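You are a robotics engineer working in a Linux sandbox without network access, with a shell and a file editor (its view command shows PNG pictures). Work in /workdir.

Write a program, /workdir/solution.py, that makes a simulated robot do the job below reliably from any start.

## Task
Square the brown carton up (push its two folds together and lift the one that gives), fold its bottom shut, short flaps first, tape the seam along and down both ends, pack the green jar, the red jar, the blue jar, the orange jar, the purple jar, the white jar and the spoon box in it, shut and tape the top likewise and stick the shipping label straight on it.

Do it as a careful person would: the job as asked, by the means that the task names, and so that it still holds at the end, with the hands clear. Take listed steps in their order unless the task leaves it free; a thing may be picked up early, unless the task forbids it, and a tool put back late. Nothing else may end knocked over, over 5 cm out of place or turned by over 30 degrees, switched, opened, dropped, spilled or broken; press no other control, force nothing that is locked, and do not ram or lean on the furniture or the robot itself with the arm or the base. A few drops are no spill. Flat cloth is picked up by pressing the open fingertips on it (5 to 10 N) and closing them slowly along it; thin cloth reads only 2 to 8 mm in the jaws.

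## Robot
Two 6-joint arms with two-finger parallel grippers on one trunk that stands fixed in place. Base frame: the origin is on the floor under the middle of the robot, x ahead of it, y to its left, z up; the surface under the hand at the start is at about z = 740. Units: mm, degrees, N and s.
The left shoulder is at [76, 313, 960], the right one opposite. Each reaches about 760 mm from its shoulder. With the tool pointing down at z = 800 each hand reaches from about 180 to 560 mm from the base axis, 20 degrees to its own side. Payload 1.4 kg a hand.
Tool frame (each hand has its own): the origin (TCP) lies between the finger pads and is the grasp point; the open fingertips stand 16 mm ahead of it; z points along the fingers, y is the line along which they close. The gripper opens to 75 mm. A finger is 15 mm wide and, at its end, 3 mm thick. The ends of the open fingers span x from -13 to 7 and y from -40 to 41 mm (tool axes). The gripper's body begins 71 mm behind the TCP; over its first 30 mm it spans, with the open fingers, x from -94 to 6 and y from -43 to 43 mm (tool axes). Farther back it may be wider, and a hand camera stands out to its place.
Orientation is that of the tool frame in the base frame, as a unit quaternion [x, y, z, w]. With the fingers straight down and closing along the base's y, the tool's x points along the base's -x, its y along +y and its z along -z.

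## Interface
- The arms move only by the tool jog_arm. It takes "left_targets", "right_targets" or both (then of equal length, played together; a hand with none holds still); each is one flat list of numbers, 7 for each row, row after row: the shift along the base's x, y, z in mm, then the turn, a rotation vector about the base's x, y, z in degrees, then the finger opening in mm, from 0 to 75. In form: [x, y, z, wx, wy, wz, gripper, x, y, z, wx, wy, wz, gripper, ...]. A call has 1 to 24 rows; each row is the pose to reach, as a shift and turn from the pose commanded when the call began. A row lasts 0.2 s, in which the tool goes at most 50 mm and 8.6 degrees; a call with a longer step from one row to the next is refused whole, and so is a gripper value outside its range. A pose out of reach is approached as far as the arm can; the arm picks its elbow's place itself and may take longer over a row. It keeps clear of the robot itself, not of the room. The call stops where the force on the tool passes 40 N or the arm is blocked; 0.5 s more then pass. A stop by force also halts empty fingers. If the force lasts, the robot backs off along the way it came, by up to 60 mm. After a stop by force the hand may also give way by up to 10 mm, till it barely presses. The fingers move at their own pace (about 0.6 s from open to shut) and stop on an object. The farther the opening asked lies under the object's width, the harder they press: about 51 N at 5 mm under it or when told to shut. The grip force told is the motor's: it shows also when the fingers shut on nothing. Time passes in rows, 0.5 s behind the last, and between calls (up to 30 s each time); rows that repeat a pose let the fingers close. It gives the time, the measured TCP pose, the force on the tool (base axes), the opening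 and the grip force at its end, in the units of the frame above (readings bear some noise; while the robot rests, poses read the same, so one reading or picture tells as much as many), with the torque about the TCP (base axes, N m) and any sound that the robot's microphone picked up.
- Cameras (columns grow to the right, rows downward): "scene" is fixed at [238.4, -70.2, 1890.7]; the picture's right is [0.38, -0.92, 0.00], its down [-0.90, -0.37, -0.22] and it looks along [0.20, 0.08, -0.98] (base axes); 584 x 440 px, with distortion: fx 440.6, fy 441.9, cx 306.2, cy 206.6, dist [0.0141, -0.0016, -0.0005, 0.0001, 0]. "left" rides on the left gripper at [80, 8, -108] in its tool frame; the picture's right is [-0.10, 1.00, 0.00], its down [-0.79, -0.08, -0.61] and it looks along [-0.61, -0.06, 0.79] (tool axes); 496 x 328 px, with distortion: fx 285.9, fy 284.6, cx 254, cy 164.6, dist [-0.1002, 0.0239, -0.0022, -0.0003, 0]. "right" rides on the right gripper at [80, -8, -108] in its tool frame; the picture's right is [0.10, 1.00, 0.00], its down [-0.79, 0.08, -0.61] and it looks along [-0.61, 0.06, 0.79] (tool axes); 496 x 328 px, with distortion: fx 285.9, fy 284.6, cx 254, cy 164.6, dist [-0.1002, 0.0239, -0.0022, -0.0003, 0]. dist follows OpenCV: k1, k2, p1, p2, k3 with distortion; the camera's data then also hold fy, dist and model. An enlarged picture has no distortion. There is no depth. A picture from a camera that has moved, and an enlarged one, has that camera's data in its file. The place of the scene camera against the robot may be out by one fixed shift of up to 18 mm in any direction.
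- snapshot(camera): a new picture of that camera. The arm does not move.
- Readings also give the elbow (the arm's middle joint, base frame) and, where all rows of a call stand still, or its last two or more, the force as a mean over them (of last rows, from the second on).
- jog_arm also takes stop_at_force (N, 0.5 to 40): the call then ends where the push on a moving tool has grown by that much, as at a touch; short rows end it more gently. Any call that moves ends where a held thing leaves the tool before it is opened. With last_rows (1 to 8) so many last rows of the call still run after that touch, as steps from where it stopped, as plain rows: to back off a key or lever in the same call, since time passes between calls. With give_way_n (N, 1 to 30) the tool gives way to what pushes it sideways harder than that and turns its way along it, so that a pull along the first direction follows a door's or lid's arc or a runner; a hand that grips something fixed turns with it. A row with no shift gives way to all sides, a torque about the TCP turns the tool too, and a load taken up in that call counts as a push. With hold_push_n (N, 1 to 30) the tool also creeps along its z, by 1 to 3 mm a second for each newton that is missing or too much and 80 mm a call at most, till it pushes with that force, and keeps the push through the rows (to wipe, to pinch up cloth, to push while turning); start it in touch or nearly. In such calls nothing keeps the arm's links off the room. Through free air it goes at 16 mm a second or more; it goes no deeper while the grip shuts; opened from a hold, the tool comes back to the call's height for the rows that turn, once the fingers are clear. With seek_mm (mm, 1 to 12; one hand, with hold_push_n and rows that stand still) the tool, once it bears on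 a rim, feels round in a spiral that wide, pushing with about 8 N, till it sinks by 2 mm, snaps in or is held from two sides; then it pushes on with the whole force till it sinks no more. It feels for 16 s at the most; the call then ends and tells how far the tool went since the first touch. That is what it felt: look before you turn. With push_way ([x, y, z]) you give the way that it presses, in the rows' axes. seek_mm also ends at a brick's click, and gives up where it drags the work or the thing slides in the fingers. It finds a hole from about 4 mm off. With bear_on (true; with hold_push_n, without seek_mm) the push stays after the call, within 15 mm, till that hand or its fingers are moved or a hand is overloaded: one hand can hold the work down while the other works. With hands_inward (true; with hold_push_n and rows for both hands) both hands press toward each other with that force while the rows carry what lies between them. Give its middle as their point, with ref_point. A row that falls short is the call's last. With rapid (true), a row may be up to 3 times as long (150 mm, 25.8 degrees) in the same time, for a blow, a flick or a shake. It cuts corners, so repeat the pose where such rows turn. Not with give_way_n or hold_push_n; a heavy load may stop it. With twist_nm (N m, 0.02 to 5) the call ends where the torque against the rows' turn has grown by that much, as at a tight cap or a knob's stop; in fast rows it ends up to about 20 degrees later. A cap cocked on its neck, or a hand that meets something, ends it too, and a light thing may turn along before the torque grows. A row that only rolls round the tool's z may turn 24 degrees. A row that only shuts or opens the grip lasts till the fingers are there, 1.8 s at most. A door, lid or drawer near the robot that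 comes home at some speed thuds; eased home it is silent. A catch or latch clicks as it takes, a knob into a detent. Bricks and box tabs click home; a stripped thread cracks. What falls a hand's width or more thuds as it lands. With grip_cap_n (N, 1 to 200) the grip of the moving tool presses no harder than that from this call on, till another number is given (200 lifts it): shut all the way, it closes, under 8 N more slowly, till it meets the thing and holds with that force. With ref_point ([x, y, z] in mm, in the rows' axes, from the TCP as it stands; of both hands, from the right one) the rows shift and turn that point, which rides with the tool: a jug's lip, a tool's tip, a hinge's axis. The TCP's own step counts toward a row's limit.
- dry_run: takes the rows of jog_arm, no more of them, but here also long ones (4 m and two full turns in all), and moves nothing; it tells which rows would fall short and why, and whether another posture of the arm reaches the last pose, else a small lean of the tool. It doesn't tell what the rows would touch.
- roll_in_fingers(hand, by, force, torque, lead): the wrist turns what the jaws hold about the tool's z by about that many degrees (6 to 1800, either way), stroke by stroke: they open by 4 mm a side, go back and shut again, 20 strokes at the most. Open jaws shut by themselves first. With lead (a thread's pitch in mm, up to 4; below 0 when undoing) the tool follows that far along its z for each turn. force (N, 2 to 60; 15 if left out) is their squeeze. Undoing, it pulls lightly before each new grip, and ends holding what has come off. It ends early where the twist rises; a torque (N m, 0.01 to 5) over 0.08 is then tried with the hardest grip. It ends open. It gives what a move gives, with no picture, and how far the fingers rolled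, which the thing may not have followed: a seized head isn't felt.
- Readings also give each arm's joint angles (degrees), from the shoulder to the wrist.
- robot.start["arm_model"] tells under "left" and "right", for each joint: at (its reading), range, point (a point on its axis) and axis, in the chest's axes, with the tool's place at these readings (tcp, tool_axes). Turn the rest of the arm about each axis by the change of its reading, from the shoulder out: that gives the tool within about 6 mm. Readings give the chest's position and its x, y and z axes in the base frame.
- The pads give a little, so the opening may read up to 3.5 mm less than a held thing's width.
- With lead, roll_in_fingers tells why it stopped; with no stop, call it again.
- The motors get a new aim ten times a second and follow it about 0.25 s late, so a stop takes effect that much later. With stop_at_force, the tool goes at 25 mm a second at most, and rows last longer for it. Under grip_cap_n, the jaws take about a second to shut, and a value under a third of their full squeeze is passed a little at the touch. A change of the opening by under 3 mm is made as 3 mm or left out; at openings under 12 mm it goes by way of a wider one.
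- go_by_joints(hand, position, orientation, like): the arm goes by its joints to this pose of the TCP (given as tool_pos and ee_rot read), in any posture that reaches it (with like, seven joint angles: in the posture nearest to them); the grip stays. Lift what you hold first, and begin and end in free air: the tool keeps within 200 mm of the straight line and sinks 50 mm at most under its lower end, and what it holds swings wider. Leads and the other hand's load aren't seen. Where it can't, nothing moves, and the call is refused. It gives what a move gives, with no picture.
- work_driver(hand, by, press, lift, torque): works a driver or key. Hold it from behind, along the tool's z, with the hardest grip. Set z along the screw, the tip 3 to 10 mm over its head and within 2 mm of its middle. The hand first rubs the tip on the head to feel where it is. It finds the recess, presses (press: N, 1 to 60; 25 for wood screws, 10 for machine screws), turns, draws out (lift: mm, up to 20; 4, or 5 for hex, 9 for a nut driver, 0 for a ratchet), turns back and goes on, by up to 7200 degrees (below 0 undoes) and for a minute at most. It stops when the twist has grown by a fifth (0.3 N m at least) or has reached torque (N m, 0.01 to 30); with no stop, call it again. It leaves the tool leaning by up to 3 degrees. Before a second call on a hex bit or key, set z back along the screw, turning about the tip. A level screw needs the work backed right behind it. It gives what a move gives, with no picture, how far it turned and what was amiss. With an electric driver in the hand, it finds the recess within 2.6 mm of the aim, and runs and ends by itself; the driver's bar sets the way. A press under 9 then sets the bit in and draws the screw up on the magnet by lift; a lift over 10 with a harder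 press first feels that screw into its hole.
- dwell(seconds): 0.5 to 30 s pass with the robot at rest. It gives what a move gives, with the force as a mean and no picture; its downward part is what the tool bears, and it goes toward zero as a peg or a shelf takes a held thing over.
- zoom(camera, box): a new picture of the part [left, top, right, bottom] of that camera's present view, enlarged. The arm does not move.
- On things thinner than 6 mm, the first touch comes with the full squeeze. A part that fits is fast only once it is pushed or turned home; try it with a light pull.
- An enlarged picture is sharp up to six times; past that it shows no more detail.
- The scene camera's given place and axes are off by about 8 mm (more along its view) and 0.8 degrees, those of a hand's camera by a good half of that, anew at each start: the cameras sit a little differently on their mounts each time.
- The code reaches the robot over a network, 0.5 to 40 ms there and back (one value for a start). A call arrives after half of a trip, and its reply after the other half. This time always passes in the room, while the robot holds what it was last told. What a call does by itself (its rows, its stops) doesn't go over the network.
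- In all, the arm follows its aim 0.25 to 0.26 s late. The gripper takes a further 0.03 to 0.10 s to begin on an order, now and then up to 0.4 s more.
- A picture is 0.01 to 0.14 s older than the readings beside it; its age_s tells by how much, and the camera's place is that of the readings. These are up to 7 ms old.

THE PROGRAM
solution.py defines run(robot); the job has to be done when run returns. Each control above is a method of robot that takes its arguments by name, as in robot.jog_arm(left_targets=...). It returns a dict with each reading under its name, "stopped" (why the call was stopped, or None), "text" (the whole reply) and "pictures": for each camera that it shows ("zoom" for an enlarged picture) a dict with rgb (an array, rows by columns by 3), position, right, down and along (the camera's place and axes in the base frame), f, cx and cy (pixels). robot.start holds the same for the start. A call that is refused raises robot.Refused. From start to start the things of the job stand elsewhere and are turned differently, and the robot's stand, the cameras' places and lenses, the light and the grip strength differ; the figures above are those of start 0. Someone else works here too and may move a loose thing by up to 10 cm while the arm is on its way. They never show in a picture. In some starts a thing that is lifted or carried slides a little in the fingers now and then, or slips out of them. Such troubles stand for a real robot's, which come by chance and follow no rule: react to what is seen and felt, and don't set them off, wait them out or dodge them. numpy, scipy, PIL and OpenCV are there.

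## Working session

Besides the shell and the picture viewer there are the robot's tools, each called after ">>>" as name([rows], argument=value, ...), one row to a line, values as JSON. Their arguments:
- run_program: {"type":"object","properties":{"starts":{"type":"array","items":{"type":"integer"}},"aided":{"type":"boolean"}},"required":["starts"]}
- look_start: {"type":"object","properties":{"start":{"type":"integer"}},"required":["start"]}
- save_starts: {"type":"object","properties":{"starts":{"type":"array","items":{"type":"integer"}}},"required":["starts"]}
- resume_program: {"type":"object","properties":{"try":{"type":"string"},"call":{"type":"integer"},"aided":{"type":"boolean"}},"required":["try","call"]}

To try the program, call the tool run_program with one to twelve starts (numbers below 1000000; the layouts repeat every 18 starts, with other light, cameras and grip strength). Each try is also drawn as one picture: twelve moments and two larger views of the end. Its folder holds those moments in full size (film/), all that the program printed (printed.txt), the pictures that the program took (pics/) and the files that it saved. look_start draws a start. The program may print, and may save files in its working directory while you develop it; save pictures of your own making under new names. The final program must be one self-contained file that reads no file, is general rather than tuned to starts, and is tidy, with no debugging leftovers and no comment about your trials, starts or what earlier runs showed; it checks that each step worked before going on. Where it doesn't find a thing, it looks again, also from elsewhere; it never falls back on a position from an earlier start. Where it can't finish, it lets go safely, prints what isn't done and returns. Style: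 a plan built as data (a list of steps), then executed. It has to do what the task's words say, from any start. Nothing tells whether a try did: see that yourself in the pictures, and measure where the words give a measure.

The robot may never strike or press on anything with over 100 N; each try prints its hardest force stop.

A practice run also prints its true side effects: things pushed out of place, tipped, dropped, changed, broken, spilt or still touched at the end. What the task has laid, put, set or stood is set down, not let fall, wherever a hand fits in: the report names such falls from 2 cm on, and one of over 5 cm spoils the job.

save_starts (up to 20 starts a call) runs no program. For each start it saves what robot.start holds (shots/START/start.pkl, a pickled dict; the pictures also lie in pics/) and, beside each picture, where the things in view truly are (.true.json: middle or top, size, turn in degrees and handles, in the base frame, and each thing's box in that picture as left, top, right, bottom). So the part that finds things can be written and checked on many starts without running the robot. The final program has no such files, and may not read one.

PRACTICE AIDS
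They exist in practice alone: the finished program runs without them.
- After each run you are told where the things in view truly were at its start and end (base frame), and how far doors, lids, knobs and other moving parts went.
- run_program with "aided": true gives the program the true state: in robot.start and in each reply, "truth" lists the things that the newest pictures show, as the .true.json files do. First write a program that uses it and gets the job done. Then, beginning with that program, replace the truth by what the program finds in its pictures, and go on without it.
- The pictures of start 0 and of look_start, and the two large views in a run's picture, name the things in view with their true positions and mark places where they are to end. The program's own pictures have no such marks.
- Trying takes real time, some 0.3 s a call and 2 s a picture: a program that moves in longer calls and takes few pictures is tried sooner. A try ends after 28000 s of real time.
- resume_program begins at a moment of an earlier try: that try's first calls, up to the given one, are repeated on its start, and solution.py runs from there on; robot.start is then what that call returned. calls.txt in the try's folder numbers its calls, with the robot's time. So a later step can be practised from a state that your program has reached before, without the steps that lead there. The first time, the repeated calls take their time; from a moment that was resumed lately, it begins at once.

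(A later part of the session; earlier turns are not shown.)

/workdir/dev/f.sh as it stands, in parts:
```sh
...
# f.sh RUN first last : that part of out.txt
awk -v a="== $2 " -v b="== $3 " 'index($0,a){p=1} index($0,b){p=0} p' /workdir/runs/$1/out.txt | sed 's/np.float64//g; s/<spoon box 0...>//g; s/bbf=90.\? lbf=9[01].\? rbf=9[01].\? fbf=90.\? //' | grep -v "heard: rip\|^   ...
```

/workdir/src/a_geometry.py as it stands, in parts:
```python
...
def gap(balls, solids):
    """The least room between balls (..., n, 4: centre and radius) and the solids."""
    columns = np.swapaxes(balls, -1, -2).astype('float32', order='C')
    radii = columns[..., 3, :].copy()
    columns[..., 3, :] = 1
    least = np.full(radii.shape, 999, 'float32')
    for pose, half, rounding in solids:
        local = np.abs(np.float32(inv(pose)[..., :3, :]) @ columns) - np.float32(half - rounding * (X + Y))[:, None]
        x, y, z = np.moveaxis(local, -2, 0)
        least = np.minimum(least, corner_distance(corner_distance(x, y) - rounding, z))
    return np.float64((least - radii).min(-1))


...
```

View /workdir/pics/m.png

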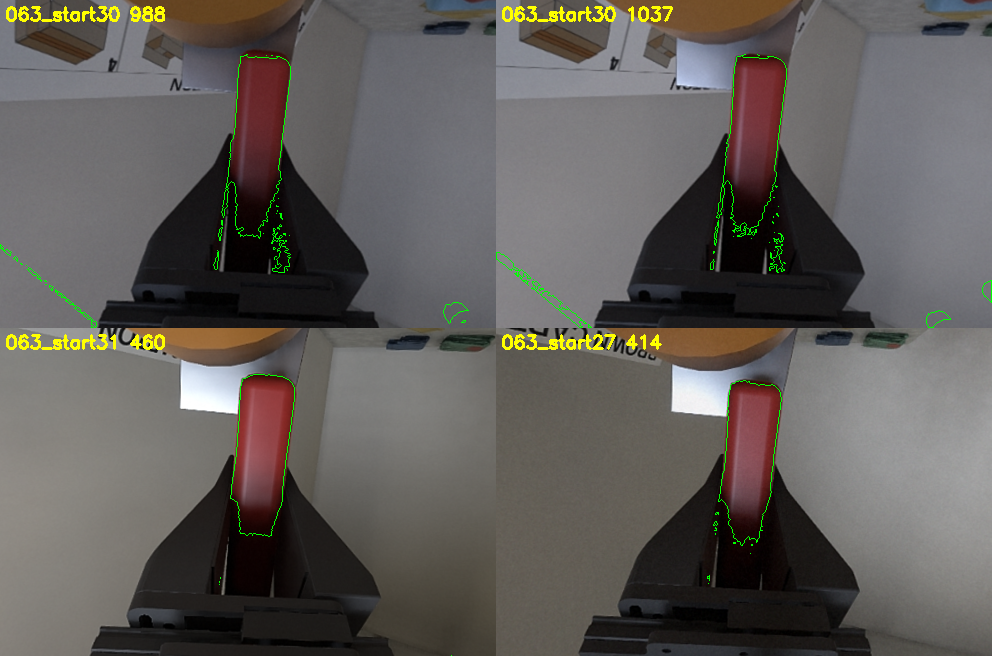

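```bash
cd /workdir; for r in 19 30; do grep -n -B4 -A2 "has been moved\|did not go as far" runs/063_start$r/out.txt | sed 's/np.float64//g; s/<spoon box 0...>//g; s/bbf=90.\? lbf=9[01].\? rbf=9[01].\? fbf=90.\? //' | cut -c1-200; done; grep -h "^stuck\|^label\|^laid\|^rubbed\|packed" runs/063_start{19,27,30}/out.txt | grep -v "packed" | cut -c1-150;  for r in 19 27 30; do grep packed runs/063_start$r/out.txt | tail -1; done; cat src/p_label.py
```

```text
12-<tape gun 0.98>gun check True [-2 1 0]
13-[248] held lifted [0 -1 -1][0 -1 -2] w 21.8
14-[251] held carried [-1 -1 1][0 -1 -1] w 21.8
15-[253] down |R p[415 -398 751] e[1 0 1] F[-0.4 -0.5 -2.2] w22
16:<tape gun 0.99>strayed 60 square the carton up: the carton has been moved
17-   at expect:26 < expect_unmoved:1413 < square_up:1730 < square:2670 < attempt:2805 [265]
18-     lw=2 rw=2 [440 66 742] y-81 t0
--
196-strayed 0     before lw=88 rw=88 ltf=-81 rtf=-71 [415 -26 787] y-89 t90
197-[813] pushed |L p[357 45 903] e[6 -16 26] F[ -0.   -3.  -12.9] w0 |R p[345 -97 876] e[-3 0 -0] F[ 0.5  4.  -3.2] w0
198-     lw=88? rw=88 ltf=-8 rtf=-49 [410 -72 787] y-88 t90
199-<box 0.38 skew -0><box 0.55 skew -1>seen [-34 0 -49 0]   box [340 -78 789] [92] err [0 -0 -2] yaw 0.1     lw=88? rw=88 ltf=-35 rtf=-49 [410 -72 787] y-88 t90
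200:raise the short top flaps: the flaps did not go as far as they should
201-   at expect:26 < fold_flaps:2696 < attempt:2805 [834]
202-     lw=88? rw=88 ltf=-35 rtf=-49 [410 -72 787] y-88 t90
188-<box 0.62 skew 0>seen [-50 -0 -54 0]   box [353 14 789] [103] err [2 -2 -2] yaw 0.1     lw=89 rw=89? ltf=-49 rtf=-50 [431 35 787] y-77 t90
189-   packed g[84 39 28]t0 r[85 -21 28]t0 b[35 36 28]t2 o[33 -23 28]t9 p[-10 25 24]t0 w[-24 -29 27]t7 s[-73 2 16]t0
190-== 16 raise the short top flaps [call 814 t=1470 real 1403 cpu 144 mem 292]
191-flaps [(1.92), (1.93)]
192:strayed 620 raise the short top flaps: the carton has been moved
193-   at expect:26 < expect_unmoved:1413 < push_flaps:1928 < fold_flaps:2694 < attempt:2805 [817]
194-     lw=89 rw=89 ltf=-49 rtf=-70 [429 21 787] y-74 t90
label 2.146994666290822 2.081264270075878 1.7348268097734798
laid [-0 34 6] 2 1 [834.0, 853.0] 
label 2.138645318664635 1.9408708642681738 2.1333333333333333
laid [2 30 9] 0 1 [834.0, 859.0] 
label 2.1102332693673733 2.0201756542990204 2.1248085491500253
laid [-1 -36 9] 1 1 [834.0, 860.0] 
   packed g[84 31 28]t0 r[83 -28 28]t0 b[34 23 28]t3 o[34 -38 28]t4 p[-11 33 24]t0 w[-11 -25 25]t0 s[-72 -1 16]t0
   packed g[85 35 28]t0 r[85 -30 28]t0 b[37 36 28]t0 o[36 -26 28]t2 p[-10 34 24]t0 w[-11 -29 25]t0 s[-68 2 16]t0
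   packed g[84 39 28]t0 r[85 -21 28]t0 b[35 36 28]t2 o[33 -23 28]t9 p[-10 25 24]t0 w[-24 -29 27]t7 s[-73 2 16]t0
# ---------------------------------------------------------------------------------------------
# The label. Its frame lies in its middle, x along it from the free end toward the feeder.
# ---------------------------------------------------------------------------------------------

LABEL_LONG, LABEL_WIDE, LABEL_FREE, LABEL_LEVEL = 114, 76, 28, 75
LABEL_BEND = shift(LABEL_FREE - LABEL_LONG / 2, 0, 2)


def feeder_solids(label):
    return [block(label, (-33, -60, -LABEL_LEVEL), (85, 60, -1))]


def label_solid(label):
    return block(label, (-LABEL_LONG / 2, -LABEL_WIDE / 2, 0), (LABEL_LONG / 2, LABEL_WIDE / 2, 0.2))


def label_pinches():
    """Tool poses that pinch the label's free end, in a frame on the line where that end bends."""
    c = choices(y=(-20, 0, 20), swing=range(-60, 61, 15), dip=(20, 30, 40), roll=(-90, 90))
    pinches = (rot(Y, c.dip) @ shift(-16, c.y, 0) @ rot(Z, c.swing) @ rot(Y, -90) @ rot(Z, c.roll)
               @ DOWN @ shift(0, 0, -TIP))
    return pinches, (c.dip / 60 + np.abs(c.swing) / 200).ravel() - 0.6


def label_goals(box):
    """Places for the label: on one long flap, its long side along the seam."""
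    return [lid(box) @ rot(Z, turn) @ shift(0, y, 0) for turn in (0, 180) for y in (-33, 33)]


def wipe_options(cell, hand, goal, start, end):
    """Ways to stroke along the label with shut fingertips that trail behind the hand."""
    c = choices(spin=range(0, 360, 30), lean=(5, 20, 35, 50), tilt=range(-45, 46, 15))
    stops = shift(vec(start, start, start, end, end), 0, vec(50, 15, 0, 0, 50))
    poses = (goal @ stops @ rot(X, c.tilt) @ rot(Y, np.sign(end - start) * c.lean) @ rot(Z, c.spin)
             @ DOWN @ shift(-1, 0, -TIP))
    return cell.options(hand, poses, 0, np.hypot(c.lean - 25, c.tilt) / 200, without=['carton'],
                        touched=[lid_solid(lid(cell.box))])


def label_takes(cell):
    """For each pinch the way to it, level at first, and that way's merit."""
    feeder = cell.poses[FEEDER]
    takes = feeder @ LABEL_BEND @ label_pinches()[0]
    level = shift(0, 0, place(feeder)[2] - at(takes, TIP * Z)[..., 2]) @ takes
    takes = np.concatenate([shift(along(feeder, -35 * X)) @ level, level, takes], 1)
    return takes, merit(*cell.room('right', takes, 26, without=[FEEDER], touched=cell.things[FEEDER]))


def plan_label(cell):
    """The right hand's ways to lay the label on the box and to wipe it, and the left hand's hold on it."""
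    (pinches, cost), load = label_pinches(), cell.arms['right'].load
    if load.name == LABEL:
        pinches, cost = load.grasp[None, None], 0
    else:
        cost = cost + np.maximum(0, 2 - label_takes(cell)[1])
    hanging, heights = LABEL_LONG - LABEL_FREE, vec(80, 55, 36, 18, 2)
    rolling = shift(LABEL_LONG / 2 - np.sqrt(hanging ** 2 - np.minimum(heights, 55) ** 2), 0, heights)
    rolling = np.array([*rolling, shift(-28, 0, 4) @ rolling[-1], shift(-60, 0, 50) @ rolling[-1]])
    plans = []
    for goal in label_goals(cell.box):
        lays = cell.options('right', goal @ rolling @ pinches, 10, cost,
                            without=['carton'], touched=[lid_solid(lid(cell.box))])
        wipes = wipe_options(cell, 'right', goal, -5, -LABEL_LONG / 2 - 5)
        for lay in lays[:8:2]:
            busy = arm_balls('right', lay.way[4:], 10)
            holds = press_options(cell, 'left', goal, [(45, -15), (45, 15)], 0, busy, 10)
            score, ways = cell.pair([hold._replace(way=hold.way[-1:], opening=0, number=n)
                                     for n, hold in enumerate(holds)], wipes)
            if ways:
                plans.append((weakest(lay.merit, score), (lay, ways['right'], holds[ways['left'].number])))
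    return top(plans)


def take_label(cell):
    """Pinches the label's free end and peels it off the feeder."""
    number = best(plan_label(cell))[0].number
    way, feeder = label_takes(cell)[0][number], cell.poses[FEEDER]
    cell.travel('right', way[0], 26)
    cell.move(speed=10, hold=1, right=map(Aim, way[1:]))
    cell.grip('right', 0)
    cell.move(speed=10, right=[Aim(shift(along(feeder, step)) @ way[-1]) for step in ((-5, 0, 12), (-30, 0, 100))])
    drooping = carried(rot(Y, 40), vec(vec(20, 55, 90).repeat(2), [-28, 28] * 3, 0, 15))
    cell.arms['right'].load = Load(LABEL, shift(0, 0, vec(100, 20, 5)) @ way[-1], 26, label_pinches()[0][number, 0],
                                   0, 0, 0 * Z, drooping)
    cell.handled.add(LABEL)
    held_rep(cell, 'right', 'peeled')  #dbg


def stick_label(cell):
    """Rolls the label onto the lid from its far end and strokes it down."""
    arm = cell.arms['right']
    lay, wipe, hold = best(plan_label(cell))
    print('label', lay.merit, wipe.merit, hold.merit)  #dbg
    cell.travel('right', lay.way[0])
    expect_unmoved(cell)
    label_rep(cell, 'over')  #dbg
    arm.load = NO_LOAD
    cell.move(speed=7, hold=1, right=map(Aim, lay.way[1:5]))
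    label_rep(cell, 'laid')  #dbg
    cell.travel('left', hold.way[0], 0)
    bear_down(cell, 'left', hold, 12)
    cell.grip('right', 8)
    cell.move(speed=7, right=map(Aim, lay.way[5:]))
    label_rep(cell, 'out')  #dbg
    cell.travel('right', wipe.way[0], 0)
    cell.move(speed=8, right=[Aim(pose, 0, -force * Z) for pose, force in zip(wipe.way, (0, 0, 4, 4, 0))])
    label_rep(cell, 'wiped')  #dbg
    cell.go_home('right')
    let_up(cell, 'left')
    cell.go_home('left')
```

```bash
cd /workdir; wc -l src/*.py; wc -c src/*.py; ls dev
```

```text
   190 src/a_geometry.py
   132 src/b_arm.py
   390 src/c_motion.py
    64 src/d_carton.py
   190 src/e_sight.py
   130 src/f_calibrate.py
   319 src/g_find.py
   179 src/h_survey.py
    51 src/l_handle.py
   365 src/m_fold.py
   217 src/n_tape.py
   178 src/o_pack.py
   112 src/p_label.py
   241 src/q_steps.py
    62 src/r_plan.py
  2820 total
  5937 src/a_geometry.py
  6017 src/b_arm.py
 20309 src/c_motion.py
  2873 src/d_carton.py
  9515 src/e_sight.py
  7613 src/f_calibrate.py
 16129 src/g_find.py
  8933 src/h_survey.py
  2153 src/l_handle.py
 20359 src/m_fold.py
 10790 src/n_tape.py
  9106 src/o_pack.py
  5395 src/p_label.py
  9677 src/q_steps.py
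  2642 src/r_plan.py
137448 total
aid.py
b.sh
ba.py
ba2.py
boxfit.py
build.sh
cal.py
e1.py
e2.py
e3.py
e4.py
e5.py
e6.py
e7.py
ed.py
edges.pkl
events.py
f.sh
f1.py
f2.py
f3.py
f4.py
f_draft.py
fake.py
fit1.py
fit2.py
last.sh
lay.py
layouts.pkl
lib.py
mont.py
off.py
offr.sh
offs.sh
old.py
pat.py
plot.py
replay.py
rl.py
st.py
t1.py
t10.py
t11.py
t12.py
t13.py
t14.py
t15.py
t2.py
t20.py
t21.py
t22.py
t23.py
t24.py
t25.py
t26.py
t27.py
t28.py
t3.py
t30.py
t31.py
t32.py
t33.py
t34.py
t35.py
t36.py
t37.py
t38.py
t39.py
t4.py
t40.py
t41.py
t42.py
t43.py
t44.py
t45.py
t46.py
t47.py
t48.py
t49.py
t5.py
t50.py
t51.py
t52.py
t6.py
t7.py
t8.py
t9.py
v.py
vis.py
x0.py
x1.py
x10.py
x11.py
x12.py
x13.py
x14.py
x15.py
x16.py
x17.py
x18.py
x19.py
x2.py
x3.py
x4.py
x5.py
x6.py
x7.py
x8.py
x9.py
```

```bash
cd /workdir; cat src/q_steps.py src/r_plan.py
```

```text
# ---------------------------------------------------------------------------------------------
# Making room. What a step needs is told by a function that gives its merit in a supposed cell.
# ---------------------------------------------------------------------------------------------

Stand = namedtuple('Stand', 'x y yaw suits enough', defaults=(GOOD - 0.2,))


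def make_room(cell, suits):
    """Sets those goods aside that stand in the way of a step."""
    away = loose(cell)
    wanted = min(FAIR, suits(cell.supposed(away)) - 0.3)
    expect(np.isfinite(wanted), 'there is no room for the hands')
    if suits(cell) >= wanted:
        return
    for name in away[::-1]:
        if suits(cell.supposed(set(away) - {name})) >= wanted:
            away.remove(name)

    def harmless(pose):
        then = cell.supposed(away)
        then.set_thing(name, pose)
        return suits(then) >= wanted

    while away:
        name = away.pop()
        find_item(cell, name)
        move_item(cell, name, harmless)


def box_spots(cell, stand, tipping):
    """Free poses for the box, tipped by this angle, and their costs: the nearest to the wished stand first."""
    attitude = rot(X, tipping) @ rot(Z, -heading(cell.box)) @ shift(-place(cell.box)) @ cell.box
    outline = carried(attitude, box_outline(extent(cell.upper), extent(cell.lower)))
    c = choices(x=range(300, 541, 20), y=range(-160, 161, 20), yaw=stand.yaw + np.arange(-24, 25, 8))
    spots = on_table(c.x, c.y, c.yaw)[:, 0] @ shift(0, 0, -outline[:, 2].min())
    balls = carried(spots, outline[::2])
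    room = gap(balls, cell.solids('table', 'carton'))
    walls = carried(spots @ attitude, box_outline(LONG_WALL / 2, LONG_WALL / 2))
    overhang = np.maximum(0, 8 - cell.inside_table(walls).min(-1))
    costs = (norm(vec(c.x - stand.x, c.y - stand.y, 4 * (c.yaw - stand.yaw)))[:, 0] / 400
             + np.maximum(0, 0.6 - room / 80) + overhang / 40)
    order = [n for n in np.argsort(costs) if room[n] > 12 and overhang[n] < 40]
    return spots[order] @ attitude, costs[order]


def move_merit(cell, stand, spot):
    score = stand.suits(cell.supposed(box=spot))
    return weakest(score, plan_carry(cell, spot)[0]) if np.isfinite(score) else score


def best_spot(cell, stand, tipping, suits):
    """The best pose found for the box; the search turns away from the poses that it has tried."""
    (spots, costs), plans = box_spots(cell, stand, tipping), []
    order = costs.copy()
    while len(plans) < min(len(spots), 36) and top(plans)[0] < GOOD - len(plans) / 20:
        number = np.argmin(order)
        plans.append((suits(spots[number]) - costs[number] / 2, spots[number]))
        apart = norm(place(spots - spots[number])) + 3 * norm(turn_between(spots, spots[number]))
        order += np.where(apart < 1, np.inf, 0.4 * np.exp(-(apart / 45) ** 2))
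    return top(plans)


def plan_stand(cell, stand, tipping=0):
    return best_spot(cell, stand, tipping, partial(move_merit, cell, stand))


def by_way_of(cell, stand):
    """A stand half way to a good one, for a box that cannot be carried there in one go."""
    goal = best(best_spot(cell, stand, 0, lambda spot: stand.suits(cell.supposed(box=spot))))
    middle = blend(cell.box, goal, 0.5)
    return Stand(*place(middle)[:2], heading(middle), lambda then: plan_carry(then, goal)[0])


def move_box(cell, stand, tipping=0, to_beat=-np.inf):
    """Carries the box to a stand, after moving goods aside if need be, unless no move has more merit than `to_beat`."""
    score, spot = top([(to_beat, None), plan_stand(cell, stand, tipping)])
    if score < FAIR and loose(cell):
        better, spot = top([(score + 0.3, spot), plan_stand(cell.supposed(loose(cell)), stand, tipping)])
        if better > score + 0.3:
            make_room(cell, lambda then: move_merit(then, stand, spot))
    print('stand', round(to_beat, 2), round(score, 2))  #dbg
    if spot is None:
        return False
    carry(cell, spot)
    meant = cell.box
    find_box(cell)
    expect(cell.box[2, :3] @ meant[2, :3] > 0.5, 'the carton did not tip over')
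    return True


def stand_box(cell, stand):
    """Has the box stand where a step can be done."""
    for enough in (stand.enough, stand.enough, 0.3, 0.3, 0):
        here = stand.suits(cell)
        if here > min(enough, stand.enough):
            return
        if not move_box(cell, stand, to_beat=weakest(here, 2.2) + 0.1):
            if np.isfinite(here):
                return
            expect(move_box(cell, by_way_of(cell.supposed(loose(cell)), stand)), 'there is no room for the carton')


def tipping_merit(cell):
    """The merit of tipping the box over where it stands."""
    spots, _ = box_spots(cell, Stand(*place(cell.box)[:2], 90, None), 90)
    return plan_carry(cell, spots[0])[0] if len(spots) else -np.inf


def bottom_merit(cell):
    then = cell.supposed(upper=folded(cell, OVERFOLD_SHORT))
    return weakest(plan_flaps(cell, OVERFOLD_SHORT)[0], plan_flaps(then, SHUT_LONG)[0])


def item_merit(cell, name):
    return top((put.merit, None) for _, _, put in packing_ways(cell, name))[0]


def packing_merit(cell):
    spread = cell.supposed(upper=folded(cell, SPREAD_SHORT))
    puts = [item_merit(spread, name) for name in ITEMS[1::2] + ITEMS[-1:]]
    return weakest(*puts, plan_flaps(cell, SPREAD_SHORT)[0], plan_flaps(spread, RAISE_SHORT)[0])


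FOR_TIPPING = Stand(400, 0, 90, tipping_merit)
FOR_FOLDING = Stand(400, -10, 98, bottom_merit, 0.8)
FOR_SHUTTING = Stand(410, -30, 110, lambda cell: plan_flaps(cell, SHUT_LONG)[0], 0.6)
FOR_TAPING = Stand(430, -70, 146, lambda cell: plan_tape(cell)[0])
FOR_PACKING = Stand(400, 0, 98, packing_merit, 0.7)
FOR_RAISING = Stand(400, 0, 98, lambda cell: plan_flaps(cell, RAISE_SHORT)[0], 0.3)
FOR_TUCKING = Stand(410, -30, 110, lambda cell: plan_tuck(cell)[0])
FOR_LABELLING = Stand(420, -20, 110, lambda cell: plan_label(cell)[0])


# ---------------------------------------------------------------------------------------------
# The steps. Each ends with a look that shows whether it worked, and can be taken up again.
# ---------------------------------------------------------------------------------------------

def squaring_merit(cell, gun=None):
    """The merit of squaring the carton; with the gun lying at this pose and the goods left out, if one is given."""
    if gun is not None:
        cell = cell.supposed(loose(cell))
        cell.set_thing(GUN, gun)
    return plan_square(cell)[0]


def square(cell):
    find_sleeve(cell)
    if cell.opened < 80:
        if squaring_merit(cell, cell.poses[GUN]) < min(FAIR, squaring_merit(cell.supposed([GUN, *ITEMS])) - 0.3):
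            find_gun(cell)
            park_gun(cell, partial(squaring_merit, cell))
        make_room(cell, squaring_merit)
        square_up(cell)
        find_sleeve(cell)
    expect(cell.opened > 80, 'the carton is not square')
    cell.set_box(cell.sleeve @ shift(0, 0, SHORT / 2 + CARD) @ rot(Z, 90) @ rot(X, 90))


def turn_up(cell, bottom, stand):
    """Tips the box over, away from the robot, until its bottom or its top is up."""
    while cell.box[2, 2] < 0.5 or cell.bottom_up != bottom:
        goal = stand if cell.box[2, 2] < 0.5 else FOR_TIPPING
        if not move_box(cell, goal, 90):
            stand_box(cell, FOR_TIPPING)
            expect(move_box(cell, goal, 90) or move_box(cell, FOR_TIPPING._replace(suits=lambda _: 2), 90),
                   'there is no room to tip the carton')


def lag(cell, fold):
    """By how many degrees the flaps stand short of where a fold should leave them."""
    return max(fold.face * (fold.rest - cell.upper[side]) for side in fold.pair)


def fold_flaps(cell, fold, stand, slack=15):
    if lag(cell, fold) > slack:
        stand_box(cell, stand)
        push_flaps(cell, fold)
        find_box(cell)
    expect(lag(cell, fold) <= slack, 'the flaps did not go as far as they should')


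def long_flaps_open(cell):
    return max(cell.upper[side] for side in LONG_FLAPS) < 28


def fold_bottom(cell):
    if long_flaps_open(cell):
        fold_flaps(cell, OVERFOLD_SHORT, FOR_FOLDING, 7)
    fold_flaps(cell, SHUT_LONG, FOR_SHUTTING)


def tape_seam(cell):
    if cell.bottom_up not in cell.taped or cell.upper != SHUT:
        stand_box(cell, FOR_TAPING)
        find_gun(cell)
        if gun_access(cell, cell.poses[GUN], TAPE_GRASP) < 0.3:
            park_gun(cell)
        take_gun(cell, TAPE_GRASP)
        tape(cell)
        lay_gun(cell, cell.poses[GUN])
        cell.go_home('right')
        find_box(cell)
    expect(cell.upper == SHUT, 'the tape does not hold the flaps shut')


def pack(cell, name):
    stand_box(cell, FOR_PACKING._replace(suits=lambda then: item_merit(then, name), enough=0))
    find_item(cell, name)
    pack_item(cell, name)
    find_box(cell)
    pack_rep(cell)  #dbg


def fold_top(cell):
    if long_flaps_open(cell):
        stand_box(cell, FOR_TUCKING)
        tuck_flaps(cell)
        find_box(cell)
    expect(lag(cell, TUCK_SHORT) < 30 and not long_flaps_open(cell), 'the short flaps are not under a long one')
    fold_flaps(cell, SHUT_LONG, FOR_SHUTTING)


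def label_box(cell):
    if LABEL not in cell.handled:
        stand_box(cell, FOR_LABELLING)
        find_label(cell)
        take_label(cell)
    if cell.arms['right'].load.name == LABEL:
        stick_label(cell)
    find_box(cell)


def return_gun(cell):
    stand_box(cell, FOR_TIPPING._replace(suits=lambda then: 1 + gun_access(then, cell.gun_home, TURN_GRASP)))
    find_gun(cell)
    take_gun(cell, TURN_GRASP)
    lay_gun(cell, cell.gun_home)
    find_gun(cell)
    expect(norm(place(cell.poses[GUN] - cell.gun_home)) < 20, 'the tape gun is not back in its place')


# ---------------------------------------------------------------------------------------------
# The plan, and carrying it out
# ---------------------------------------------------------------------------------------------

Step = namedtuple('Step', 'name action arguments', defaults=((),))
PLAN = [
    Step('measure the arms against the carton and the board', calibrate),
    Step('find the things on the table', survey),
    Step('feel the height of the table', feel_table),
    Step('square the carton up', square),
    Step('stand it bottom up', turn_up, (True, FOR_FOLDING)),
    Step('fold the bottom shut', fold_bottom),
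    Step('tape the bottom', tape_seam),
    Step('turn it right side up', turn_up, (False, FOR_PACKING)),
    Step('spread the short top flaps', fold_flaps, (SPREAD_SHORT, FOR_PACKING)),
    *(Step(f'pack the {name}', pack, (name,)) for name in ITEMS),
    Step('raise the short top flaps', fold_flaps, (RAISE_SHORT, FOR_RAISING)),
    Step('fold the top shut', fold_top),
    Step('tape the top', tape_seam),
    Step('stick the label on', label_box),
    Step('put the tape gun back', return_gun),
]
TRIES = 4


def let_go(cell, keep=None):
    """After trouble: sets down what the hands hold, except the thing `keep`, and takes them out of the way."""
    for arm in cell.arms.values():
        arm.aim, arm.force, arm.contact = arm.pose, np.zeros(3), TIP * Z
    for hand, arm in cell.arms.items():
        opening = arm.opening if arm.load.name else max(arm.opening, 8)
        cell.move(speed=12, **{hand: [Aim(None, opening), Aim(shift(0, 0, 30) @ arm.aim @ shift(0, 0, -15))]})
    for hand in sorted(HANDS, key=lambda hand: bool(cell.arms[hand].load.name)):
        if cell.arms[hand].load.name not in (None, keep):
            put_back(cell, hand)
        cell.go_home(hand)


def attempt(cell, step):
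    """Tries a step several times, and tells whether it worked."""
    for number in range(TRIES):
        try:
            if number:
                let_go(cell, keep=LABEL)
            if number and cell.box is not None:
                find_box(cell)
            step.action(cell, *step.arguments)
            return True
        except (Trouble, cell.robot.Refused) as trouble:
            print(f'{step.name}: {trouble}')
            cell.troubled()  #dbg
    return False


def run(robot):
    cell = Cell(robot)
    for number, step in enumerate(PLAN):
        if not attempt(cell, step):
            attempt(cell, Step('let go', let_go))
            print('Not done:', '; '.join(step.name for step in PLAN[number:]))
            return
    print('The carton is packed, taped and labelled.')
```

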